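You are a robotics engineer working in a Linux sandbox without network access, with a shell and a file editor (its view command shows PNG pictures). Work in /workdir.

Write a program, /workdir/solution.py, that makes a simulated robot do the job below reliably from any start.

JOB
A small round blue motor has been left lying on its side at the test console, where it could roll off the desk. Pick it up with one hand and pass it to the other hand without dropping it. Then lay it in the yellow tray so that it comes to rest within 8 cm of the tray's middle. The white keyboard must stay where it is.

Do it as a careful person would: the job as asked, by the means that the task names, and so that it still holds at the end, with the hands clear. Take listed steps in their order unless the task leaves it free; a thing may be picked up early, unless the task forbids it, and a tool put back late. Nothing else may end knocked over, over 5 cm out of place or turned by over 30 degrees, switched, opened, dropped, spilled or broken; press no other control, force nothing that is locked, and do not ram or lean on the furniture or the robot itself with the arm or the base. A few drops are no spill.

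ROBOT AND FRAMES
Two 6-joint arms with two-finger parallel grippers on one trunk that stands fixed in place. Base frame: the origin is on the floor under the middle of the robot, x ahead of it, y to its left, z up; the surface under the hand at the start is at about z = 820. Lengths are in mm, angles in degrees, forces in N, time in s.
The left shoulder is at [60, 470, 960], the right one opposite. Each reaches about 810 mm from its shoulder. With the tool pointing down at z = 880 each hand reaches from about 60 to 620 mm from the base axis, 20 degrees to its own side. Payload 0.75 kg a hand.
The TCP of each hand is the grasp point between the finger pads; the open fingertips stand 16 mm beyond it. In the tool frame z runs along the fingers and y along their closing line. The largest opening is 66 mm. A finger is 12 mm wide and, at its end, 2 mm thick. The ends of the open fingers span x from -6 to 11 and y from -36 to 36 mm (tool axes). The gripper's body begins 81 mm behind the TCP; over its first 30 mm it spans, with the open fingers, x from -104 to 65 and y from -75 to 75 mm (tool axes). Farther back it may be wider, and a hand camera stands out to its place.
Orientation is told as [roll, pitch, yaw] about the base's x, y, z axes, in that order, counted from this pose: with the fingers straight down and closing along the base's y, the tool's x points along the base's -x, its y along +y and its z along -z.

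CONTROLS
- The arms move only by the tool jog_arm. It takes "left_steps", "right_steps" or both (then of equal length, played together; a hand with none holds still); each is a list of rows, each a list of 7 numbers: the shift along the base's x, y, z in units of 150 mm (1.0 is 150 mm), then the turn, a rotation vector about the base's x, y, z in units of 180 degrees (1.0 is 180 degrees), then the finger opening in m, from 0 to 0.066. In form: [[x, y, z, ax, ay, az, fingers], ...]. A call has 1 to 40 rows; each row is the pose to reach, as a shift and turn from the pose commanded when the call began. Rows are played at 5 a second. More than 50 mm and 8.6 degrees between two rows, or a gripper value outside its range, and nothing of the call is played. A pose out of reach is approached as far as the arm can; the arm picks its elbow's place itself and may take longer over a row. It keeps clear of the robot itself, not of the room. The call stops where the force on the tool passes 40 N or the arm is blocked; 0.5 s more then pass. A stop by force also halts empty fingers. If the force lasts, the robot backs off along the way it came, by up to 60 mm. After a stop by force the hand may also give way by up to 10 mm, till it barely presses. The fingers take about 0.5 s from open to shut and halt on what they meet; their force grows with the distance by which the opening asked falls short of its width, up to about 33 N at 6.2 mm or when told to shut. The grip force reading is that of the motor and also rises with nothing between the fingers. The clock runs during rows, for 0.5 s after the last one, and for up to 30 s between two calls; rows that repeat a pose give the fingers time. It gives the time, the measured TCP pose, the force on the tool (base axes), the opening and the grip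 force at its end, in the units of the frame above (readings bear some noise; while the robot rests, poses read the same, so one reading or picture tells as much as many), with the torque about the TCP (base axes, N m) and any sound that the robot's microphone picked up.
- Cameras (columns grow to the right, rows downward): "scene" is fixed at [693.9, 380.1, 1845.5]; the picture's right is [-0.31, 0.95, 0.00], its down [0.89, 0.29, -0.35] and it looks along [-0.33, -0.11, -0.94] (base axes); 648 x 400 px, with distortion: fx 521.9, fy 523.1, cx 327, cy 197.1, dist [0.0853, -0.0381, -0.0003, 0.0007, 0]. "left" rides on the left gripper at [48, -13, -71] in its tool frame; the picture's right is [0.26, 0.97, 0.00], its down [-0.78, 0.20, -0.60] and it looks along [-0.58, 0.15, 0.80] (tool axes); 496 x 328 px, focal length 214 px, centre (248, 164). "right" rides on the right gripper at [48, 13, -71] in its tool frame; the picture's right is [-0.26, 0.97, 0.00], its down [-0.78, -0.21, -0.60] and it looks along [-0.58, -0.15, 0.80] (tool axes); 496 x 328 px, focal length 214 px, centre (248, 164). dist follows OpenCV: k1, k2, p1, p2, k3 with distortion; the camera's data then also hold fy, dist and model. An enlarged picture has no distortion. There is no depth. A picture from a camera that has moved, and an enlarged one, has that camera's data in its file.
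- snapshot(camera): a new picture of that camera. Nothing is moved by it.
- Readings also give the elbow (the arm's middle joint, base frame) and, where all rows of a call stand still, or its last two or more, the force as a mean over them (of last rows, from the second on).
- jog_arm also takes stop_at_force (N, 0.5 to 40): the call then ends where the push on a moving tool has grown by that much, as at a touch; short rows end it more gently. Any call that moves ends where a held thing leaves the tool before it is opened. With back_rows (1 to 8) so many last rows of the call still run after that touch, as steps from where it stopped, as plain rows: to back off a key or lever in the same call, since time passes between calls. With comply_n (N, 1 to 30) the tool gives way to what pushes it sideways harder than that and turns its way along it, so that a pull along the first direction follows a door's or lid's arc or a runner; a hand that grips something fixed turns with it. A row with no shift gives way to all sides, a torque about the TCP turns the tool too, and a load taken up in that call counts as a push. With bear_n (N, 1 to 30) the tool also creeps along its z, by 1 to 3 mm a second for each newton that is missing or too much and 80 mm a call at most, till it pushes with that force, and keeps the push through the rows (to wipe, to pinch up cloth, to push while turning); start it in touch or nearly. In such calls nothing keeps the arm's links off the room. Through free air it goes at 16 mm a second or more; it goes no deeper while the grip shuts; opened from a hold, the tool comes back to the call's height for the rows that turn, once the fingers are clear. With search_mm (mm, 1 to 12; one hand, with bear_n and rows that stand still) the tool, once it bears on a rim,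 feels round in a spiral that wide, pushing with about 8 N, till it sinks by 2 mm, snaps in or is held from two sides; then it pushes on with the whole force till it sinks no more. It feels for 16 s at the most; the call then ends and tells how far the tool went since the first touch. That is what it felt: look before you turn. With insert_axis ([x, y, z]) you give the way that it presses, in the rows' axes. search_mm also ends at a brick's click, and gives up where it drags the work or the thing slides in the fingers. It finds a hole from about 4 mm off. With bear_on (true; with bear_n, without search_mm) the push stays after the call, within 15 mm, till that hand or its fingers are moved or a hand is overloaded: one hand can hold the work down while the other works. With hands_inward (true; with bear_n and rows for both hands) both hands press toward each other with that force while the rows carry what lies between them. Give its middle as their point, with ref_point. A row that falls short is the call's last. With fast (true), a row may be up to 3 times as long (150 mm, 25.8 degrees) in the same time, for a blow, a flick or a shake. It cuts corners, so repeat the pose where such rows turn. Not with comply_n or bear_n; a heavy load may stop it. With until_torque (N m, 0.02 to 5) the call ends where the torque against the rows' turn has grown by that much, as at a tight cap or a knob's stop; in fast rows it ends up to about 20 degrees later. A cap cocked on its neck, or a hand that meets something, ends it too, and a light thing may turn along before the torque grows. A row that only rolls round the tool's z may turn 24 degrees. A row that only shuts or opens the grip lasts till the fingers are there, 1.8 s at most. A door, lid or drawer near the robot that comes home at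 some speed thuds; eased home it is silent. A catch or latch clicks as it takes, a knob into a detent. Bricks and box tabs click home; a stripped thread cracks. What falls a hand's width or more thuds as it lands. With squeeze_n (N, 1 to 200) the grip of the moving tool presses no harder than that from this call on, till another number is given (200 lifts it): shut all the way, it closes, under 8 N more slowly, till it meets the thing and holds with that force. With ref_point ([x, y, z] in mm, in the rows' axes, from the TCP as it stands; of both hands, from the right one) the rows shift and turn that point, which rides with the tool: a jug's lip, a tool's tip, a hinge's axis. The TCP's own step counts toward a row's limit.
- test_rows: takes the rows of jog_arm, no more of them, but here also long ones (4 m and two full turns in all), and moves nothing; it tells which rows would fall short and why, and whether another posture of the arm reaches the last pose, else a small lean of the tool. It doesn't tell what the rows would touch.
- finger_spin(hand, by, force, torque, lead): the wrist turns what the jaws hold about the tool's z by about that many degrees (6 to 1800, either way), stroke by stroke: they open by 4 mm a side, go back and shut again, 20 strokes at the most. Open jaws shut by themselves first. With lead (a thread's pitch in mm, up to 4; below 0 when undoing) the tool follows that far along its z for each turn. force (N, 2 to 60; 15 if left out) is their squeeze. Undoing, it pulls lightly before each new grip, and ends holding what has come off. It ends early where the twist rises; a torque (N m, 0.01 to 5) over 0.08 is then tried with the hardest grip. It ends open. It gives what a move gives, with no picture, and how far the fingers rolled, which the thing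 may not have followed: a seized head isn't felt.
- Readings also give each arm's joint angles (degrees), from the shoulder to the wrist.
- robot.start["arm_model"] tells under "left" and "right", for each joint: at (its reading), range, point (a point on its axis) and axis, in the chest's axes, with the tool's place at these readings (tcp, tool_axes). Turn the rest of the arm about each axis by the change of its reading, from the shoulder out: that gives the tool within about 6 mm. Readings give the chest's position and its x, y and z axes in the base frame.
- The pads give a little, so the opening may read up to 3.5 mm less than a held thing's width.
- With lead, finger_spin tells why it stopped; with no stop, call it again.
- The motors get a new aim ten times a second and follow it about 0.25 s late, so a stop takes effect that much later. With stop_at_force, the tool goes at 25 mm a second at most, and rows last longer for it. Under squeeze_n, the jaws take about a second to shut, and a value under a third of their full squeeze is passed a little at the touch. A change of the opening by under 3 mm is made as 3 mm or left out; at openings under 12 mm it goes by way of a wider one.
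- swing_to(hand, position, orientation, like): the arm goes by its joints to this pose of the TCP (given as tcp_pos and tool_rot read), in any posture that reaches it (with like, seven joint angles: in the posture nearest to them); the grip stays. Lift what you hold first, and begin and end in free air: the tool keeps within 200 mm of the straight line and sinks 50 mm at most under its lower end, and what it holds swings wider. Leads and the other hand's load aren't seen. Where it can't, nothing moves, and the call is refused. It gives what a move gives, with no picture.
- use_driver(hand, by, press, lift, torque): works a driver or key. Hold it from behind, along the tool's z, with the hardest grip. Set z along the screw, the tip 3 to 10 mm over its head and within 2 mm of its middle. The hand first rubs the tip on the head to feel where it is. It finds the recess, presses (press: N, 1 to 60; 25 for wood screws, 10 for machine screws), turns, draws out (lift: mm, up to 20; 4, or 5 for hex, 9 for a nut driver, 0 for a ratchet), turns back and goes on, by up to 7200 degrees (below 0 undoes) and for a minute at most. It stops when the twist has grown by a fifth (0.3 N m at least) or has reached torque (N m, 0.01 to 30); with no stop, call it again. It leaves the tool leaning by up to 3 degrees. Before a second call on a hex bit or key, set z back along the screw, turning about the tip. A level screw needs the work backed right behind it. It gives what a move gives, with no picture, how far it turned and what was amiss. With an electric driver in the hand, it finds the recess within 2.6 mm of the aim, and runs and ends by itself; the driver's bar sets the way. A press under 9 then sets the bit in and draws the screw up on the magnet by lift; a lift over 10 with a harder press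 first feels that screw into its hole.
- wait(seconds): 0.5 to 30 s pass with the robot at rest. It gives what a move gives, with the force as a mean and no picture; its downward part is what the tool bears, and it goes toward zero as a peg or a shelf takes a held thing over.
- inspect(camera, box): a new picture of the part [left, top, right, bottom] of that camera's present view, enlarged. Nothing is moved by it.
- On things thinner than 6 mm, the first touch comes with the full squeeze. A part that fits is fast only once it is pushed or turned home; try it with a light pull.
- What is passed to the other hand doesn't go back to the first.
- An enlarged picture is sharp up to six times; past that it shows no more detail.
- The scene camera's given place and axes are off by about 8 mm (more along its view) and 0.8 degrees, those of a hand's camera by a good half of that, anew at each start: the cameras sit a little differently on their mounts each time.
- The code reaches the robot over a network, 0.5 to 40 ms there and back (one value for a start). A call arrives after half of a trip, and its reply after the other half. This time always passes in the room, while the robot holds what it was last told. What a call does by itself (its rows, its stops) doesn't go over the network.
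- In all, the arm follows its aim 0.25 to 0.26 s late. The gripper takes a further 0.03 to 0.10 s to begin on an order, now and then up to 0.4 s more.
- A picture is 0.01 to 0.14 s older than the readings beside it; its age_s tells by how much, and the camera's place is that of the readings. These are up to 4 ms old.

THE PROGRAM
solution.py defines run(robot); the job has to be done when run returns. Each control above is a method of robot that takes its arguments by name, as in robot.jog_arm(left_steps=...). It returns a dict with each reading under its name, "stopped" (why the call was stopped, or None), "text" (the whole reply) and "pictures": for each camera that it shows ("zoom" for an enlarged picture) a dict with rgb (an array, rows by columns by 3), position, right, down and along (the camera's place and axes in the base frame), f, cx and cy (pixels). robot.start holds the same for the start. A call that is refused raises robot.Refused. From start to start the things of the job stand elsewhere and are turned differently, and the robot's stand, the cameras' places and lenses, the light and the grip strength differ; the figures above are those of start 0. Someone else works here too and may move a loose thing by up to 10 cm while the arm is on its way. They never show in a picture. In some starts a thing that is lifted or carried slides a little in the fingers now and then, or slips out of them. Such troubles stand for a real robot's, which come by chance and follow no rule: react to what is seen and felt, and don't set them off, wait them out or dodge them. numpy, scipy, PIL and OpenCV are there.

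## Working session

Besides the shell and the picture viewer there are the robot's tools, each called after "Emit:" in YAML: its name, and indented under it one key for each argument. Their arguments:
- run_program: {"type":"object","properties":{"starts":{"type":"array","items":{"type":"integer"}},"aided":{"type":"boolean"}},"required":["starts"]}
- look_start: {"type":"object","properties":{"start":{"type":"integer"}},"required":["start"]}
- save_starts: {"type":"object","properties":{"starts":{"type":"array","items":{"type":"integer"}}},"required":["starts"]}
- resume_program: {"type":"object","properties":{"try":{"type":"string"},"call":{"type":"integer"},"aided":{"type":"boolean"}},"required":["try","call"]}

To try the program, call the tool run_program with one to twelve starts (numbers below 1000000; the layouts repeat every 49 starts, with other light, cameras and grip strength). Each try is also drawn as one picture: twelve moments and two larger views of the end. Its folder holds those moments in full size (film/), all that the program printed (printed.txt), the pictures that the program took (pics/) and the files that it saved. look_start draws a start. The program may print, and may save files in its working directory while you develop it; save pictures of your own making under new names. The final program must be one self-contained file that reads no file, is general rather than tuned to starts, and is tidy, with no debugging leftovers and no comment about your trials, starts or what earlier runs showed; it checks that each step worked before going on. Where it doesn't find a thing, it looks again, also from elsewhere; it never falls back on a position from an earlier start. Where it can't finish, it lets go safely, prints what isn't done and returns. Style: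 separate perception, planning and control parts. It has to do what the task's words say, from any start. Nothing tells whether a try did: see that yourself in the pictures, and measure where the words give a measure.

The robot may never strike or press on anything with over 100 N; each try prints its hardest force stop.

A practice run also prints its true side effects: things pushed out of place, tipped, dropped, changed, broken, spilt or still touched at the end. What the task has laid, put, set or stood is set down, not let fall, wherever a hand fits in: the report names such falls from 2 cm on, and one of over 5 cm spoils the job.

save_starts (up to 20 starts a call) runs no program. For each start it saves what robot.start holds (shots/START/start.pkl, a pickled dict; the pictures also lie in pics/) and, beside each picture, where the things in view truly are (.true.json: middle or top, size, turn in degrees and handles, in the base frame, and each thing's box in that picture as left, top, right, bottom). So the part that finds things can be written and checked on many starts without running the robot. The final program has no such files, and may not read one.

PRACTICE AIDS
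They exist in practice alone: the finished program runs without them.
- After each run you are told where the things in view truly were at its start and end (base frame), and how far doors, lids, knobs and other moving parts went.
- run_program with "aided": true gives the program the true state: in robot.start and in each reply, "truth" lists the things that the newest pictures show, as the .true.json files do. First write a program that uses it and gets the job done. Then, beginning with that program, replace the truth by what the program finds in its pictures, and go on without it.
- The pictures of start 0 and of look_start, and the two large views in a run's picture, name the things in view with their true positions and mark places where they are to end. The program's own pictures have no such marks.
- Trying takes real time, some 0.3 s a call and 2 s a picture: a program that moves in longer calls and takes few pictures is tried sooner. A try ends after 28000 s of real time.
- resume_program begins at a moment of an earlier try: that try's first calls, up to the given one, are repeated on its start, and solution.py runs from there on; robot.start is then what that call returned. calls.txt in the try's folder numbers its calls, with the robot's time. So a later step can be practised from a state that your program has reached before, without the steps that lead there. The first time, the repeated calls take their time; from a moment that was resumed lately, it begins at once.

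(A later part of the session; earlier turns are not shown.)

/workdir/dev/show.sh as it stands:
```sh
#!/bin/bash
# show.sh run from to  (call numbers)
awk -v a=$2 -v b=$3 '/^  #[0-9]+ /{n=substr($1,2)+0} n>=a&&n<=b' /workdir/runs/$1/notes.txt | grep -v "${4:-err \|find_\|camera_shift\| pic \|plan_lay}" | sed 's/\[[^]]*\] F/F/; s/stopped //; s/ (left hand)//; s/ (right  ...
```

```bash
cd /workdir && F='find_[tk]\|camera_shift\|plan_lay\|stand_clear\|plan_grasp'; W=150 dev/show.sh 026_start4 35 60 "$F\|err " | sed 's/ hold  / T/; s/ small / /' | cut -c1-112 | head -60; echo; grep -n "PRINT" runs/026_start23/notes.txt | head -3; awk '/LAY_DOWN/{f=1} f' runs/026_start23/notes.txt | grep -v "find_\|camera_shift\|plan_lay" | sed 's/ hold  / T/; s/ small / /' | head -40 | cut -c1-150
```

```text
  #35 t78.5 r n12 [571.9,-119.6,918.4] F[-2.,-1.8,-1.8] w66.0 sh47.3 el46.5 
  #36 pic s right [582.,-118.,847.] y175.0 t76 T[571.,-68.,840.] y176.0 t0
  find_motor_near -> M([590.9,-120.5,853.1] yaw172.1 tilt0.4)
  #37 t79.6 r n1 [572.5,-119.1,918.4] F[12.,10.3,3.2] w40.0 sh47.3 el46.6 
CLOSE_IN right G(e-1 a26 s0 d-27.0 w40 sp0) M([590.9,-120.5,853.1] yaw172.1 tilt0.4) 0
  #38 t82.3 r n11 [591.6,-120.2,882.4] F[-20.9,-17.7,-3.3] w40.0 sh53.3 el42.2 
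  #39 t83.9 r n5 [591.8,-120.,880.2] F[2.,1.2,1.5] w40.0 sh53.3 el42.7 
  #40 pic s right [582.,-118.,847.] y175.0 t76 T[571.,-68.,840.] y176.0 t0
  find_motor_near -> M([591.7,-121.2,852.2] yaw172.3 tilt0.4)
  #41 t86.6 r n10 [596.9,-87.5,883.3] F[2.6,3.,2.] w40.0 sh53.2 el44.0 
PRINT Trouble: the motor lay too close to a wall to be gripped.
CLEAR_HANDS
  #42 t89.1 r n10 [573.7,-83.1,930.4] F[-1.,-2.1,-0.4] w40.0 sh53.2 el33.8 
  #43 t91.7 r n10 [573.7,-81.3,997.2] F[5.3,7.7,4.9] w66.0 sh53.1 el25.5 
 travel right P([330.,-400.,1030.] z[0.,0.,-10.]) DB([558.2,-62.9,820.] yaw-4.4 up[0.,0.]) 25
  #44 t100.5 r n40 [342.9,-395.6,1030.6] F[14.,5.1,5.] w66.0 sh-12.2 el109.0 
  #45 t102.6 r n8 [328.8,-400.9,1027.4] F[-6.8,-1.7,-3.3] w66.0 sh-14.6 el111.9 
 travel left P([330.,400.,1030.] z[0.,0.,-10.]) DB([558.2,-62.9,820.] yaw-4.4 up[0.,0.]) 25
SURVEY
  #46 pic s scene [586.,-114.,847.] y176.0 t76 T[571.,-68.,840.] y176.0 t0
  find_lying_motor -> M([583.1,-110.2,855.4] yaw176.0 tilt-0.3)
PICK_UP M([582.7,-111.8,849.] yaw176.0 tilt-0.3)
 travel right P([516.6,-88.7,936.4] z[5.,-3.4,-8.]) DB([558.2,-62.9,820.] yaw-4.3 up[0.,0.]) 12
  #47 t113.6 r n40 [518.5,-109.7,946.] F[-20.3,-23.1,-4.] w66.0 sh48.7 el41.9 
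  #48 t116.1 r n10 [515.4,-87.1,936.2] F[5.9,7.7,1.6] w66.0 sh52.3 el37.8 
  #49 pic s right [586.,-114.,847.] y176.0 t76 T[571.,-68.,840.] y176.0 t0
  find_motor_near -> M([594.6,-117.6,850.7] yaw173.7 tilt1.7)
  plan_nudge -> (G(e-1 a26 s0 d-27.0 w40 sp0) [3.8,34.8,-0.])
CLOSE_IN right G(e-1 a26 s0 d-27.0 w40 sp0) M([594.6,-117.6,850.7] yaw173.7 tilt1.7) 45.00
  #50 t121.4 r n21 [576.8,-116.9,914.1] F[-14.,-12.1,-4.9] w66.0 sh49.6 el42.9 
  #51 pic s right [586.,-114.,847.] y176.0 t76 T[571.,-68.,840.] y176.0 t0
  find_motor_near -> M([595.1,-117.2,853.2] yaw173.3 tilt1.4)
  #52 t122.5 r n1 [577.1,-116.,916.5] F[-16.7,-13.7,-4.9] w40.0 sh49.6 el42.4 
CLOSE_IN right G(e-1 a26 s0 d-27.0 w40 sp0) M([595.1,-117.2,853.2] yaw173.3 tilt1.4) 0
  #53 t125.2 r n11 [596.2,-117.5,880.2] F[-16.,-14.,-4.6] w40.0 sh55.4 el38.3 
  #54 pic s right [586.,-114.,847.] y176.0 t76 T[571.,-68.,840.] y176.0 t0
  find_motor_near -> M([595.7,-117.4,852.1] yaw173.4 tilt1.2)
  #55 t127.8 r n10 [598.3,-81.6,882.5] F[15.7,13.9,2.5] w40.0 sh55.4 el39.6 
PRINT Trouble: the motor lay too close to a wall to be gripped.
CLEAR_HANDS
  #56 t130.4 r n10 [575.4,-78.5,931.] F[-13.,-12.7,-5.7] w40.0 sh55.4 el29.3 
  #57 t133.6 r n11 [576.7,-77.3,990.6] F[9.2,11.9,3.7] w66.0 sh55.1 el26.3 
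 travel right P([330.,-400.,1030.] z[0.,0.,-10.]) DB([558.2,-62.9,820.] yaw-4.3 up[0.,0.]) 25
  #58 t142.1 r n40 [343.2,-395.1,1034.5] F[14.4,4.9,4.9] w66.0 sh-12.6 el108.7 
  #59 t144.2 r n8 [330.1,-400.6,1031.9] F[1.3,2.3,3.8] w66.0 sh-15.0 el111.4 
 travel left P([330.,400.,1030.] z[0.,0.,-10.]) DB([558.2,-62.9,820.] yaw-4.3 up[0.,0.]) 25
SURVEY
  #60 pic s scene [586.,-115.,847.] y176.0 t76 T[571.,-68.,840.] y176.0 t0
  find_lying_motor -> M([583.1,-111.3,855.3] yaw176.4 tilt-0.1)
PICK_UP M([582.7,-112.8,849.] yaw176.4 tilt-0.1)
 travel right P([547.5,-176.2,940.9] z[0.6,4.8,-8.8]) DB([558.3,-62.8,820.] yaw-4.3 up[0.,0.]) 12

96:PRINT Trouble: swing_to was refused: it found no way there; nothing moved.
142:PRINT Trouble: the right hand did not get to its place.
221:PRINT Trouble: the motor slipped out of the right hand.
LAY_DOWN right
 stand_clear left
  #73 t133.3 l n10 [538.1,75.8,947.6] [-37.2,22.4,16.9] F[12.,-5.,3.6] w54.0 g0.2 sh48.9 el44.5 
     err [0.4,0.3,-0.8] dq [ 0.05 -0.11  0.21 -0.32 -0.28 -0.11] bias [0.08 0.07] band [1.15 0.52] v 15.0
  #74 t135.3 l n7 [535.9,76.9,987.] [-36.3,22.9,17.6] F[0.,0.9,-2.8] w65.9 g0.0 sh48.8 el36.9 
     err [-2.1,1.,-13.] dq [ 0.08 -0.17  2.52 -0.2  -0.92 -0.61] bias [0.08 0.28] band [1.15 0.53] v 30.0
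 travel left P([664.8,346.4,987.] z[2.,-6.4,-7.4]) DB([515.3,38.7,820.] yaw-0.4 up[0.,0.]) 25
  #75 t139.8 l n20 [662.7,345.6,989.9] [-36.4,22.8,45.5] F[-5.2,-0.2,1.4] w65.9 g0.2 sh47.9 el38.1 
     err [-2.1,-0.8,2.9] dq [ 0.08 -0.89  1.13  0.03 -0.3  -0.24] bias [0.08 0.28] band [1.15 0.53] v 30.0
  #76 pic s right [547.,43.,923.] y-140.0 t51 T[515.,26.,840.] y-1.0 t0
  held M([-8.9,0.3,6.2] yaw2.8 tilt-33.4) drift [13.8,-15.7,0.]
  #77 pic s scene [547.,43.,923.] y-140.0 t51 T[515.,26.,840.] y-1.0 t0
  #78 pic i scene [547.,43.,923.] y-140.0 t51 T[515.,26.,840.] y-1.0 t0
  lined DB([516.1,18.4,820.] yaw-0.1 up[0.,0.]) drift [0.7,-21.6,0.]
 travel right P([512.5,23.,904.6] z[5.5,0.6,-8.3]) DB([515.4,40.,820.] yaw-0.1 up[0.,0.]) 12
  #79 t145.9 r n21 [511.,25.7,905.4] [-1.4,-32.9,11.7] F[21.1,27.9,1.8] w0.0 g23.5 sh59.9 el27.4 
PRINT Trouble: the motor slipped out of the right hand.
CLEAR_HANDS
 stand_clear right
  #80 t146.7 r n0 [508.1,27.1,897.6] [-1.7,-31.9,13.1] F[18.1,24.4,1.2] w0.0 g22.8 sh60.0 el28.3 
  #81 t149.8 r n13 [509.5,-14.,927.5] [-18.5,-36.6,14.] F[11.7,19.5,2.9] w0.0 g23.3 sh59.5 el26.8 
     err [-2.5,2.7,-2.3] dq [ 0.08 -0.65  1.37  0.88 -0.97 -0.88] bias [ 0.61 -1.89] band [1.24 0.62] v 15.0
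  #82 t152.4 r n10 [508.4,-10.3,990.7] [-39.5,-51.2,28.3] F[-10.7,-20.3,-5.6] w65.9 g0.0 sh59.0 el26.4 
     err [-1.5,3.,-2.2] dq [ 0.08 -0.25  0.4   0.97 -0.61 -1.84] bias [ 0.61 -1.89] band [1.24 0.62] v 30.0
 travel right P([330.,-400.,1030.] z[0.,0.,-10.]) DB([515.4,40.,820.] yaw-0.1 up[0.,0.]) 25
  #83 t158.7 r n29 [324.4,-398.5,1024.8] [0.5,0.1,1.1] F[-5.,-1.4,-2.8] w65.9 g0.0 sh-15.6 el113.3 
     err [-5.6,1.5,-5.2] dq [ 0.23 -0.84  1.78  0.51 -0.96 -0.94] bias [-0.08 -1.04] band [1.2  0.62] v 30.0
 stand_clear left
 travel left P([330.,400.,1030.] z[0.,0.,-10.]) DB([515.4,40.,820.] yaw-0.1 up[0.,0.]) 25
  #84 t163.9 l n23 [326.5,398.7,1022.2] [0.2,0.1,0.5] F[-5.8,0.4,-1.8] w65.9 g0.0 sh-15.0 el113.4 
     err [-3.5,-1.3,-7.8] dq [ 0.56 -0.28  1.77 -0.17 -1.33  1.09] bias [-0.12  1.06] band [1.11 0.5 ] v 30.0
SURVEY
  #85 pic s scene [507.,16.,847.] y-170.0 t76 T[515.,26.,840.] y-1.0 t0
PICK_UP M([517.1,28.9,849.] yaw-169.6 tilt0.1)
  plan_grasp -> (G(e1 a-1 s22 d-7.5 w55 sp18.0) 42.91)
  plan_grasp -> (G(e-1 a26 s-2 d-0.2 w66 sp18.0) 12.67)
  plan_grasp -> (G(e1 a-5 s-35 d-7.2 w52 sp18.0) 1064.48)
  plan_grasp -> (G(e-1 a32 s3 d-1.1 w61 sp18.0) 5.49)
 travel right P([440.5,-5.1,934.4] z[5.,1.4,-8.5]) DB([515.3,38.7,820.] yaw-0.5 up[0.,0.]) 12
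  #86 t171.5 r n27 [440.2,-4.3,929.7] [3.9,-31.2,8.7] F[-2.3,-3.4,-1.2] w65.9 g0.1 sh36.5 el66.2 
```

```bash
cd /workdir && sed -n '62,145p' runs/026_start23/notes.txt | grep -v "find_[tk]\|camera_shift\|plan_lay" | sed 's/ hold  / T/; s/ small / /' | cut -c1-175; grep -n "refus\|swing" runs/026_start23/calls.txt | cut -c1-300
```

```text
  find_motor_near -> M([538.5,37.2,919.] yaw-141.6 tilt-0.6)
  held M([24.,0.1,3.6] yaw-0.5 tilt23.4) drift [-5.,-16.6,-8.9]
 travel right P([518.2,-55.,971.9] z[1.2,8.5,-5.2]) DB([515.3,38.7,820.] yaw-0.4 up[0.,0.]) 12
  #21 t33.2 r n0 [270.3,-105.2,1074.8] [-0.6,0.5,0.] F[3.4,6.1,4.3] w65.9 g0.1 sh13.1 el70.1 
  #22 t38.7 r n25 [518.5,-55.7,971.2] [54.8,-24.7,8.4] F[0.3,2.9,-1.9] w65.9 g0.1 sh33.9 el75.6 
     err [0.3,-0.7,-0.7] dq [-0.11  0.17 -0.3  -0.41  0.4   0.23] bias [ 0.12 -0.24] band [1.13 0.43] v 30.0
  #23 pic s right [547.,41.,934.] y-140.0 t51 T[515.,26.,840.] y-1.0 t0
  find_motor_near -> M([564.1,39.,944.1] yaw-139.1 tilt6.4)
CLOSE_IN right G(e-1 a38 s90 d0.0 w66 sp15) M([564.1,39.,944.1] yaw-139.1 tilt6.4) 55.00
  #24 t46.1 r n31 [554.8,-12.3,985.5] [52.2,-19.1,11.7] F[-25.,-13.6,-3.8] w65.9 g0.0 sh50.7 el39.8 
     err [-0.2,1.3,7.] dq [ 0.11 -0.35 -0.47 -0.04  0.02  0.09] bias [-0.17 -0.64] band [1.16 0.37] v 10.0
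  #25 t47.8 r n6 [555.1,-14.,977.7] [51.9,-18.5,11.5] F[5.,4.,1.5] w65.9 g0.0 sh50.8 el40.9 
     err [0.2,-0.4,-0.8] dq [-0.03  0.06 -0.02 -0.09  0.04  0.04] bias [-0.17 -0.64] band [1.16 0.38] v 10.0
  #26 pic s right [547.,41.,934.] y-140.0 t51 T[515.,26.,840.] y-1.0 t0
  find_motor_near -> M([556.8,40.6,947.4] yaw-139.6 tilt7.0)
  #27 pic s left [547.,41.,934.] y-140.0 t51 T[515.,26.,840.] y-1.0 t0
  find_motor_near -> M([538.3,37.6,916.7] yaw-141.6 tilt0.2)
  held M([23.8,0.5,3.9] yaw-0.9 tilt22.8) drift [-5.,-16.6,-8.9]
  plan_take -> G(e-1 a38 s90 d0.0 w66 sp14)
CLOSE_IN right G(e-1 a38 s90 d0.0 w66 sp14) M([556.8,40.6,947.4] yaw-139.6 tilt7.0) 0
  #28 t52.3 r n16 [549.3,32.5,945.] [51.3,-17.7,11.3] F[19.9,12.5,2.3] w65.9 g0.0 sh61.6 el25.8 
     err [0.2,-0.1,-4.4] dq [ 0.03  0.14  0.41 -0.11 -0.32 -0.13] bias [-0.17 -0.64] band [1.16 0.38] v 10.0
  #29 t54.3 r n6 [549.1,33.5,944.3] [52.5,-17.6,11.2] F[-16.7,-10.5,-2.8] w65.9 g0.1 sh61.5 el26.7 
     err [-0.1,0.8,-4.7] dq [ 0.09  0.07  0.73  0.19 -0.64 -0.27] bias [-0.17 -0.64] band [1.16 0.38] v 10.0
  #30 t56.0 r n6 [548.2,33.,942.9] [52.8,-17.3,11.6] F[2.,1.,-1.2] w65.9 g0.1 sh61.6 el26.8 
     err [-1.1,0.3,-6.] dq [ 0.01  0.25  0.62  0.46 -0.18 -0.49] bias [-0.17 -0.64] band [1.16 0.38] v 10.0
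  #31 t57.8 r n6 [549.,33.,950.4] [53.8,-17.9,11.6] F[-21.8,-14.8,-2.4] w65.9 g0.0 sh61.5 el26.2 
     err [-0.3,0.2,1.8] dq [-0.   -0.24  0.25  0.24 -0.08 -0.31] bias [-0.17 -0.64] band [1.16 0.38] v 10.0
  #32 pic s right [547.,41.,934.] y-140.0 t51 T[515.,26.,840.] y-1.0 t0
  find_motor_near -> M([556.6,39.1,944.6] yaw-142.6 tilt6.9)
  #33 t60.0 r n10 [549.,32.5,938.6] [51.4,-17.9,8.9] F[3.8,3.1,-0.2] w65.9 g0.1 sh58.1 el34.0 stopped in row 7 (right hand):  at 40 N (the readings are fr
     err [-0.5,0.3,-8.3] dq [-0.09  0.69  0.28  0.91 -0.13 -1.2 ] bias [-0.17 -0.64] band [1.16 0.38] v 10.0
PRINT Trouble: swing_to was refused: it found no way there; nothing moved.
PASS_OVER left right
 stand_clear right
  #35 t62.6 r n10 [548.9,-11.5,974.5] [49.2,-13.4,14.6] F[14.2,8.9,3.6] w65.9 g0.1 sh57.6 el26.4 
     err [-0.1,-0.8,3.] dq [-0.14 -0.45  0.49  0.42 -0.05 -0.31] bias [-0.17 -0.64] band [1.16 0.38] v 15.0
  #36 t64.6 r n6 [550.3,-11.8,988.4] [56.6,-12.4,14.2] F[-10.5,-6.,-5.] w65.9 g0.2 sh58.8 el25.2 
     err [0.9,-0.6,-9.1] dq [-0.14  1.09 -0.49  0.2   0.32  0.49] bias [-0.17 -0.64] band [1.16 0.38] v 30.0
 travel right P([708.,-295.7,988.4] z[3.1,7.8,-5.4]) DB([515.3,38.7,820.] yaw-0.4 up[0.,0.]) 25
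  #37 t69.4 r n21 [709.4,-296.3,982.] [57.5,-11.3,-14.1] F[13.5,0.1,-0.2] w65.9 g0.1 sh60.2 el24.1 
     err [1.3,-0.6,-6.1] dq [-0.09  1.4  -1.63 -0.03  0.52  1.23] bias [-0.17 -0.64] band [1.16 0.38] v 30.0
  #38 pic s left [546.,42.,931.] y-140.0 t51 T[515.,26.,840.] y-1.0 t0
  find_motor_near -> M([537.4,38.5,915.] yaw-141.2 tilt-0.4)
  held M([24.8,-0.,3.7] yaw-1.0 tilt23.4) drift [-5.,-16.6,-8.9]
  plan_taker_grasp -> (G(e-1 a38 s0 d0.0 w66 sp15) P([503.5,32.3,842.5] z[5.8,1.6,-8.]))
  plan_pass -> (P([559.,47.5,911.9] z[0.7,-7.2,-6.9]) G(e-1 a38 s90 d0.0 w66 sp15))
 travel left P([559.,47.5,911.9] z[0.7,-7.2,-6.9]) DB([515.3,38.7,820.] yaw-0.4 up[0.,0.]) 10
  #39 pic s left [546.,42.,931.] y-140.0 t51 T[515.,26.,840.] y-1.0 t0
  find_motor_near -> M([537.4,38.5,914.8] yaw-141.3 tilt-0.1)
  held M([24.6,0.1,3.9] yaw-1.1 tilt23.1) drift [-5.,-16.6,-8.9]
 travel right P([518.2,-53.9,967.9] z[1.1,8.5,-5.2]) DB([515.3,38.7,820.] yaw-0.4 up[0.,0.]) 12
  #40 t74.7 r n20 [518.3,-54.4,961.4] [54.9,-23.6,8.3] F[-0.4,1.3,-1.8] w65.9 g0.0 sh35.0 el75.5 
     err [0.1,-0.5,-6.5] dq [-0.03  0.52  0.17  0.04 -0.09 -0.04] bias [ 0.12 -0.54] band [1.29 0.38] v 30.0
  #41 pic s right [546.,42.,930.] y-140.0 t51 T[515.,26.,840.] y-1.0 t0
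  find_motor_near -> M([563.,38.3,940.9] yaw-138.9 tilt5.8)
CLOSE_IN right G(e-1 a38 s90 d0.0 w66 sp15) M([563.,38.3,940.9] yaw-138.9 tilt5.8) 55.00
  #42 t81.4 r n29 [554.,-15.1,976.1] [52.7,-18.3,11.7] F[-18.7,-9.2,-4.9] w65.9 g0.0 sh50.6 el41.9 
     err [0.2,-0.5,1.4] dq [-0.12  0.27 -0.75 -0.03  0.69  0.6 ] bias [ 0.3  -1.19] band [1.23 0.33] v 10.0
  #43 pic s right [546.,43.,929.] y-139.0 t51 T[515.,26.,840.] y-1.0 t0
  find_motor_near -> M([556.5,41.4,943.5] yaw-138.3 tilt6.5)
  #44 pic s left [546.,43.,929.] y-139.0 t51 T[515.,26.,840.] y-1.0 t0
  find_motor_near -> M([537.7,38.9,912.2] yaw-141.4 tilt0.2)
  held M([23.9,0.5,4.3] yaw-1.2 tilt22.9) drift [-5.,-16.6,-8.9]
  plan_take -> G(e-1 a38 s90 d0.0 w66 sp14)
CLOSE_IN right G(e-1 a38 s90 d0.0 w66 sp14) M([556.5,41.4,943.5] yaw-138.3 tilt6.5) 0
  #45 t85.9 r n17 [547.9,32.9,947.5] [52.5,-18.3,12.5] F[-17.3,-11.1,-3.] w65.9 g0.1 sh61.9 el25.4 
     err [-0.2,0.2,2.2] dq [-0.01 -0.06 -0.18  0.15  0.13 -0.17] bias [ 0.3  -1.19] band [1.23 0.33] v 10.0
  #46 pic s right [546.,43.,929.] y-139.0 t50 T[515.,26.,840.] y-1.0 t0
  find_motor_near -> M([554.8,41.6,939.5] yaw-138.0 tilt8.0)
  #47 t88.1 r n6 [545.2,32.6,943.5] [51.7,-17.1,13.] F[17.4,10.6,1.5] w65.9 g0.1 sh62.6 el24.3 
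     err [0.6,1.,2.4] dq [ 0.03  0.8  -1.97 -0.31  0.72  0.5 ] bias [ 0.3  -1.19] band [1.23 0.33] v 10.0
  #48 t90.1 r n7 [545.5,32.7,944.4] [54.1,-16.9,13.3] F[13.2,9.3,2.5] w65.9 g0.1 sh63.4 el23.6 
     err [0.6,0.9,4.2] dq [ 0.03  0.89 -2.53 -0.53  1.02  0.94] bias [ 0.3  -1.19] band [1.23 0.33] v 10.0
  #49 t92.2 r n8 [544.7,31.8,921.3] [56.6,-15.4,13.5] F[26.4,17.8,-4.8] w65.9 g0.0 sh65.0 el26.0 
     err [-0.6,-0.2,-17.9] dq [ 0.01  1.3   0.48  0.21 -0.32 -0.68] bias [ 0.3  -1.19] band [1.23 0.33] v 10.0
PRINT Trouble: the right hand did not get to its place.
PASS_OVER left right
 stand_clear right
  #50 t94.8 r n10 [547.8,-10.6,955.2] [66.,-13.2,18.6] F[13.1,7.4,2.] w65.9 g0.0 sh66.0 el22.8 
2:2 3.1 s swing_to
21:21 33.2 s swing_to
79:79 146.7 s swing_to
```

```bash
cd /workdir && ls && wc -l src/*.py && cat dev/build.sh && cat src/0_head.py && cat src/1_perception.py
```

```text
dev
pics
runs
shots
solution.py
src
start0
  139 src/0_head.py
  300 src/1_perception.py
  418 src/2_planning.py
  339 src/3_control.py
  254 src/4_job.py
 1450 total
#!/bin/bash
cd /workdir
cat src/[0-4]_*.py > solution.py
[ "$1" = dbg ] && cat dev/tail.py >> solution.py
python3 -m py_compile solution.py && rm -rf __pycache__ && wc -l solution.py
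"""Pick up the blue motor with the left hand, pass it to the right hand, lay it in the yellow tray.

The left hand takes the motor near one end and leans away from the other, which the right hand
then takes from the opposite side. Lengths are in mm and angles in degrees. An orientation is a
matrix whose columns are the axes of the tool (or thing) in the base frame.
"""
import itertools
from dataclasses import dataclass, field, replace
from functools import partial

import cv2
import numpy as np
from scipy.ndimage import map_coordinates
from scipy.optimize import least_squares
from scipy.spatial import cKDTree
from scipy.spatial.transform import Rotation

# ======================================================================================
# Sizes and geometry
# ======================================================================================

DESK_Z = 820.0
MOTOR_RADIUS = 21.0
CAN_HALF = 32.0                            # half the length of the motor's blue can
CAP_END = 40.0                             # from the can's middle to the end of the black cap
TERMINAL_END = 47.0                        # ... to the end of the terminals on the cap
SHAFT_END = 58.0                           # ... to the end of the shaft, on the other side
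MIDDLE = (SHAFT_END - CAP_END) / 2         # ... to the middle of the whole motor
TRAY_SIZE = np.array([228.0, 168.0, 40.0])  # over its rim
TRAY_WALL = 13.0
TRAY_FLOOR = 8.0
KEYBOARD_SIZE = np.array([450.0, 136.0, 22.0])
OPEN = 66.0                                # the largest opening of a gripper
FINGERTIP = 16.0                           # how far the fingertips stand beyond the TCP

LEFTWARD = np.array([0.0, 1.0, 0.0])
UP = np.array([0.0, 0.0, 1.0])
TOOL_DOWN = np.diag([-1.0, 1.0, -1.0])     # the orientation that reads [0, 0, 0]


class Trouble(Exception):
    """A step did not work."""


def unit(vector):
    return np.asarray(vector, float) / np.linalg.norm(vector)


def yaw_of(vector):
    return np.degrees(np.arctan2(vector[1], vector[0]))


def heading(yaw):
    return np.array([np.cos(np.radians(yaw)), np.sin(np.radians(yaw)), 0.0])


def turn(axis, angle):
    return cv2.Rodrigues(np.asarray(axis, float) * np.radians(angle))[0]


def turn_between(start, end):
    """The rotation vector that takes one orientation to another."""
    return Rotation.from_matrix(end @ start.T).as_rotvec(degrees=True)


def across(vector, axis):
    """The part of a vector that is square to a unit axis."""
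    return vector - axis * (vector @ axis)


def minimise(residuals, start, step, rounds, bounds=(-np.inf, np.inf)):
    """The parameters with the least squared residuals, and that sum; slopes are taken over a step."""
    def slopes(values):
        return np.column_stack([(residuals(values + change) - residuals(values - change)) / (2 * step)
                                for change in step * np.eye(len(values))])

    fit = least_squares(residuals, np.asarray(start, float), slopes, bounds, max_nfev=rounds, ftol=1e-3)
    return fit.x, 2 * fit.cost


@dataclass(frozen=True)
class Pose:
    pos: np.ndarray
    rot: np.ndarray

    def to_base(self, points):
        return self.pos + np.asarray(points) @ self.rot.T

    def to_local(self, points):
        return (np.asarray(points) - self.pos) @ self.rot

    def shifted(self, shift):
        return Pose(self.pos + shift, self.rot)

    def backed(self, distance):
        """The pose that lies so far back along its own z."""
        return self.shifted(-distance * self.rot[:, 2])

    def towards(self, other, share):
        return Pose(self.pos + share * (other.pos - self.pos),
                    turn(turn_between(self.rot, other.rot), share) @ self.rot)


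@dataclass(frozen=True)
class Motor:
    centre: np.ndarray                     # the middle of the blue can
    axis: np.ndarray                       # from the cap to the shaft
    top: np.ndarray = field(default_factory=UP.copy)   # the side that was up, opposite its flat foot

    def middle(self):
        return self.centre + MIDDLE * self.axis

    def shifted(self, shift):
        return replace(self, centre=self.centre + shift)

    def to_local(self, pose):
        return Motor(pose.to_local(self.centre), self.axis @ pose.rot, self.top @ pose.rot)

    def to_base(self, pose):
        return Motor(pose.to_base(self.centre), pose.rot @ self.axis, pose.rot @ self.top)


@dataclass(frozen=True)
class Box:
    pose: Pose                             # of the middle of its underside
    size: np.ndarray

    def shifted(self, shift):
        return Box(self.pose.shifted(shift), self.size)

    def covers(self, point):
        return bool(np.all(np.abs(self.pose.to_local(point)[:2]) < self.size[:2] / 2))

    def distance(self, points):
        """How far each point lies outside the box; negative within it."""
        beyond = np.abs(self.pose.to_local(points) - self.size[2] / 2 * UP) - self.size / 2
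        return np.linalg.norm(np.maximum(beyond, 0), axis=-1) + np.minimum(beyond.max(axis=-1), 0)


# ======================================================================================
# Perception
# ======================================================================================

class View:
    """A picture without distortion, with the pinhole camera that took it."""

    def __init__(self, picture, shift=None):
        """A hand's camera comes with the shift to its true place; the fixed camera has none."""
        self.height_doubt, self.tilt_doubt = (3.0, 1.0) if shift is None else (25.0, 6.0)
        self.focal = np.array([picture["f"], picture.get("fy", picture["f"])])
        self.middle = np.array([picture["cx"], picture["cy"]]) - 0.5
        self.pose = Pose(np.asarray(picture["position"]) + (0.0 if shift is None else shift),
                         np.column_stack([picture["right"], picture["down"], picture["along"]]))
        rgb = np.ascontiguousarray(picture["rgb"], np.uint8)
        if "dist" in picture:
            lens = np.eye(3)
            lens[[0, 1], [0, 1]], lens[:2, 2] = self.focal, self.middle
            rgb = cv2.undistort(rgb, lens, np.asarray(picture["dist"], float))
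        self.rgb = cv2.GaussianBlur(rgb.astype(np.float32), (0, 0), 0.7)
        self.size = np.array(rgb.shape[1::-1])

    def project(self, points):
        local = self.pose.to_local(points)
        return local[..., :2] / np.maximum(local[..., 2:], 1.0) * self.focal + self.middle

    def ray(self, pixel):
        """The way to a pixel, scaled to a depth of one."""
        return self.pose.rot @ np.append((pixel - self.middle) / self.focal, 1.0)

    def at_height(self, pixel, height):
        ray = self.ray(pixel)
        return self.pose.pos + ray * (height - self.pose.pos[2]) / min(ray[2], -1e-3)

    def slid_to(self, point, height):
        """The point at a height that looks the same as another."""
        return self.at_height(self.project(point), height)

    def mm_per_pixel(self, point):
        return max(self.pose.to_local(point)[2], 1.0) / self.focal[0]

    def window(self, centre, radius):
        """The part of the picture round a ball, as inspect() takes it; None if out of view."""
        pixel = self.project(centre)
        if np.any(pixel < 0) or np.any(pixel > self.size):
            return None
        half = self.size / 2 * np.clip(2 * radius / self.mm_per_pixel(centre) / self.size[1], 1 / 6, 1)
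        pixel = np.clip(pixel, half, self.size - half)
        return [int(round(value)) for value in (*(pixel - half), *(pixel + half))]


def sample(image, pixels):
    return map_coordinates(image, [pixels[..., 1], pixels[..., 0]], order=1, mode="nearest")


def not_black(rgb):
    """Low on black plastic, higher on anything bright or coloured."""
    return np.sqrt(3 * rgb.max(axis=2) - 2 * rgb.min(axis=2))


def motor_blue(rgb):
    red, green, blue = np.moveaxis(rgb, 2, 0)
    return (blue > 1.55 * red + 7) & (blue > 1.25 * green + 3) & (green - red < 0.5 * (blue - red))


def tray_yellow(rgb):
    red, green, blue = np.moveaxis(rgb, 2, 0)
    return (green > 2.0 * blue + 14) & (green > 0.56 * red) & (green < 1.1 * red)


def keyboard_white(rgb):
    low = rgb.min(axis=2)
    return (low > 0.45 * np.percentile(low, 98)) & (low > 0.7 * rgb.max(axis=2))


def blobs(mask, gap, least):
    """The largest patches of a mask, each as a mask; parts up to a gap apart count as one."""
    mask = cv2.medianBlur(mask.astype(np.uint8), 3)
    joined = cv2.dilate(mask, np.ones((gap, gap), np.uint8))
    labels = cv2.connectedComponents(joined)[1] * mask
    areas = np.bincount(labels.ravel())[1:]
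    patches = [labels == index + 1 for index in np.argsort(-areas)[:6] if areas[index] >= least]
    return [patch for patch in patches if len(rim_of(patch)[0]) > 15]


def middle_of(blob):
    return np.argwhere(blob).mean(axis=0)[::-1]


def rim_of(blob, count=160):
    """Pixels on a patch's outline, without those where the picture ends, and their spacing."""
    rim = np.vstack(cv2.findContours(blob.astype(np.uint8), cv2.RETR_EXTERNAL, cv2.CHAIN_APPROX_NONE)[0])[:, 0]
    rim = rim[np.all((rim > 1) & (rim < np.array(blob.shape[::-1]) - 2), axis=1)]
    stride = max(1, len(rim) // count)
    return rim[::stride].astype(float), 1.1 * stride


def outside(polygons, pixels):
    """How far the outer side of each pixel lies outside the nearest polygon; negative within."""
    misses = np.array([[0.5 - cv2.pointPolygonTest(polygon, pixel, True) for pixel in pixels.tolist()]
                       for polygon in map(np.float32, polygons)])
    return misses[np.abs(misses).argmin(axis=0), np.arange(len(pixels))]


def fit_outline(outlines, blob, spread, pixel_size, noise, widths=(12, 4, 1.5)):
    """Find the parameters, near zero within their spread, whose outlines run along a patch's rim.

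    Rim pixels that miss by more than a width (times the noise) count for little, least of all
    inside, where something may hide the thing. Gives the parameters and a score from 0 to 1 for
    how much of the first outline the patch confirms.
    """
    def residuals(change, width):
        miss = outside(outlines(change), rim) * pixel_size / width
        loss = np.where(miss > 0, np.log1p(miss ** 2), miss ** 2 / (1 + miss ** 2))
        return np.concatenate([np.sign(miss) * np.sqrt(loss), 3 * change / spread * noise / width])

    rim, spacing = rim_of(blob)
    change = np.zeros(len(spread))
    for width in widths:
        change = minimise(partial(residuals, width=width * noise), change, 0.02, 15)[0]
    polygons = outlines(change)
    matched = np.sum(np.abs(outside(polygons, rim)) * pixel_size < 2 * noise) * spacing
    corners = np.round(np.clip(polygons[0], -5e3, 5e3)).astype(np.int32)
    shape = cv2.fillPoly(np.zeros(blob.shape, np.uint8), [corners], 1)
    return change, min(matched / max(cv2.arcLength(corners, True), 1), 1) * shape[blob].mean()


def motor_arcs(view, motor):
    """The near and the far half of a ring round the motor, between the edges that a camera sees."""
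    towards = across(view.pose.pos - motor.centre, motor.axis)
    front = unit(towards)
    edge = np.arccos(min(MOTOR_RADIUS / np.linalg.norm(towards), 0.99))
    return [MOTOR_RADIUS * (np.outer(np.cos(angles), front) + np.outer(np.sin(angles), np.cross(motor.axis, front)))
            for angles in (np.linspace(-edge, edge, 15), np.linspace(-edge, edge - 2 * np.pi, 21))]


def motor_outlines(view, motor):
    """The outlines of the blue can and of its face by the shaft, as its side may mirror something pale."""
    near, far = motor_arcs(view, motor)
    rear, front = motor.centre - CAN_HALF * motor.axis, motor.centre + CAN_HALF * motor.axis
    if (view.pose.pos - front) @ motor.axis < 0:
        return [view.project(np.vstack([rear + near, front + near[::-1]]))]
    return [view.project(np.vstack([end + near, front + far[::-1]])) for end in (rear, front)]


def box_outlines(view, box):
    """The outlines of a box and of its top alone, as its sides may lie in deep shade."""
    top = np.array([[-0.5, -0.5, 1], [0.5, -0.5, 1], [0.5, 0.5, 1], [-0.5, 0.5, 1]]) * box.size
    corners = view.project(box.pose.to_base(np.vstack([top, top * [0.96, 0.96, 0]])))
    return [cv2.convexHull(np.float32(corners))[:, 0], corners[:4]]


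def fit_motor(view, blob, guess, yaw_doubt, tilt_doubt, widths=(12, 4, 1.5)):
    """The motor whose outline fits a blue patch, and how well (0 to 1)."""
    side = unit(np.cross(UP, guess.axis))
    over = np.cross(guess.axis, side)

    def motor(change):
        return replace(guess, centre=guess.centre + change[:3],
                       axis=unit(guess.axis + np.radians(change[3]) * side + np.radians(change[4]) * over))

    pixel_size = view.mm_per_pixel(guess.centre)
    noise = max(0.4, 0.7 * pixel_size, pixel_size * view.focal[0] / 1200)
    spread = np.array([40, 40, view.height_doubt, yaw_doubt, tilt_doubt])
    change, score = fit_outline(lambda change: motor_outlines(view, motor(change)), blob, spread, pixel_size,
                                noise, widths)
    return motor(change), score


def cap_shows(view, motor):
    """How much blacker the picture is where the cap should be than beyond the can's other end."""
    band = motor.centre + motor_arcs(view, motor)[0][3:-3]
    reach = (CAN_HALF + CAP_END) / 2 * motor.axis
    level = not_black(view.rgb)
    return np.median(sample(level, view.project(band + reach))) - np.median(sample(level, view.project(band - reach)))


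def over_desk(point):
    return 250 < point[0] < 950 and -600 < point[1] < 800


def like_the_can(view, blob, centre):
    """Whether a blue patch has the can's size and hue; the shaded sides of tool handles are thinner and greener."""
    pixel_size = view.mm_per_pixel(centre)
    thickness = 2 * cv2.distanceTransform(blob.astype(np.uint8), cv2.DIST_L2, 3).max() * pixel_size
    red, green, blue = view.rgb[blob].mean(axis=0)
    return 500 < blob.sum() * pixel_size ** 2 < 9000 and thickness > 15.5 and green - red < 0.39 * (blue - red)


def find_lying_motor(view):
    """The motor where it lies on the desk or on something flat, or None."""
    best, best_score = None, 0.3
    for blob in blobs(motor_blue(view.rgb), 5, 30):
        centre = view.at_height(middle_of(blob), DESK_Z + 35)
        if not (over_desk(centre) and like_the_can(view, blob, centre)):
            continue
        for yaw in (0, 60, 120):
            motor, score = fit_motor(view, blob, Motor(centre, heading(yaw)), 60, view.tilt_doubt)
            if score > best_score and DESK_Z - 20 < motor.centre[2] < DESK_Z + 90:
                best, best_score = (blob, motor), score
    if best is None:
        return None
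    blob, motor = best
    both_ways = [fit_motor(view, blob, replace(motor, axis=way * motor.axis), 60, view.tilt_doubt)[0]
                 for way in (1, -1)]
    return max(both_ways, key=lambda motor: cap_shows(view, motor))


def find_motor_near(view, guess, leeway, tilt_doubt):
    """The motor close to where it is expected, or None."""
    expected = view.project(guess.centre)
    for blob in blobs(motor_blue(view.rgb), 9, 200):
        pixel_size = view.mm_per_pixel(guess.centre)
        if np.linalg.norm(middle_of(blob) - expected) * pixel_size > leeway + CAN_HALF:
            continue
        centred = replace(guess, centre=view.pose.pos + view.ray(middle_of(blob)) * pixel_size * view.focal[0])
        trials = ((guess, (4, 1.5)), (guess, (30, 12, 4, 1.5)), (centred, (12, 4, 1.5)))
        motor, score = max((fit_motor(view, blob, start, 3 * tilt_doubt, tilt_doubt, widths)
                            for start, widths in trials), key=lambda fit: fit[1])
        if score > 0.3 and np.linalg.norm(motor.centre - guess.centre) < leeway:
            return motor
    return None


def fit_box(view, blob, guess):
    """The box whose outline fits a patch, and how well (0 to 1)."""
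    def box(change):
        return replace(guess, pose=Pose(guess.pose.pos + change[:3], turn(change[3:], 1) @ guess.pose.rot))

    pixel_size = view.mm_per_pixel(guess.pose.pos)
    spread = np.array([80, 80, view.height_doubt, view.tilt_doubt, view.tilt_doubt, 60])
    change, score = fit_outline(lambda change: box_outlines(view, box(change)), blob, spread, pixel_size,
                                max(1.0, 0.8 * pixel_size))
    return box(change), score


def find_box(view, mask, size):
    """The box of this size that stands on the desk within a colour mask, set level; or None."""
    best, best_score = None, 0.35
    for blob in blobs(mask, 5, 300):
        centre = view.at_height(middle_of(blob), DESK_Z + size[2] / 2) * [1, 1, 0] + DESK_Z * UP
        covered = blob.sum() * view.mm_per_pixel(centre) ** 2 / (size[0] * size[1])
        if not (over_desk(centre) and 0.2 < covered < 2.0):
            continue
        for yaw in (0, 45, 90, 135):
            box, score = fit_box(view, blob, Box(Pose(centre, turn(UP, yaw)), size))
            if score > best_score:
                best, best_score = box, score
    if best is None:
        return None
    top = view.slid_to(best.pose.to_base(size[2] * UP), DESK_Z + size[2])
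    return Box(Pose(top - size[2] * UP, turn(UP, yaw_of(best.pose.rot[:, 0]))), size)


def find_tray(view):
    return find_box(view, tray_yellow(view.rgb), TRAY_SIZE)


def find_keyboard(view):
    return find_box(view, keyboard_white(view.rgb), KEYBOARD_SIZE)


def finger_edges(opening):
    """Points on the fingers' outline near the tips (tool frame), with the way along and into it."""
    rows = []
    for side in (-1, 1):
        front = np.array([8.4, side * (opening / 2 + 2.5), FINGERTIP])
        rear = np.array([-0.9, side * opening / 2, FINGERTIP])
        front_way, rear_way = np.array([0.21, side * 0.42, -1]), np.array([-0.36, side * 0.1, -1])
        for back in np.linspace(2, 36, 14):
            rows.append([front + back * front_way, front_way, [-1, 0, 0]])
            rows.append([rear + back * rear_way, rear_way, [0, side, 0]])
        rows += [[rear + [forward, 0, 0], [1, 0, 0], [0, side, 0]] for forward in np.linspace(1.4, 7.9, 8)]
    return np.moveaxis(np.array(rows, float), 1, 0)


def camera_shift(shots):
    """How far a hand's camera truly sits from its given place (tool axes), and how sure that is.

    Each shot is a view, the tool's pose and the opening; the black fingers serve as the target.
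    """
    def contrast(shot, shifts, gap):
        view, tool, opening = shot
        points, along, inward = finger_edges(opening)
        pixels = view.project(tool.to_base(points))
        normals = (view.project(tool.to_base(points + 0.1 * along)) - pixels)[:, ::-1] * [1, -1]
        inner = np.sum((view.project(tool.to_base(points + 0.1 * inward)) - pixels) * normals, axis=1)
        normals *= (-gap * np.sign(inner) / np.linalg.norm(normals, axis=1))[:, None]
        pixels = view.project(tool.to_base(points - shifts[:, None]))
        level = not_black(view.rgb)
        return np.tanh((sample(level, pixels + normals) - sample(level, pixels - normals)) / 3).mean(axis=1)

    best = np.zeros(3)
    for span, step, gap in ((18, 2, 3), (2.5, 0.5, 1.5), (0.5, 0.25, 1.5)):
        shifts = best + np.array(list(itertools.product(np.arange(-span, span + step / 2, step), repeat=3)))
        scores = np.mean([contrast(shot, shifts, gap) for shot in shots], axis=0)
        best = shifts[scores.argmax()]
    return best, scores.max()
```

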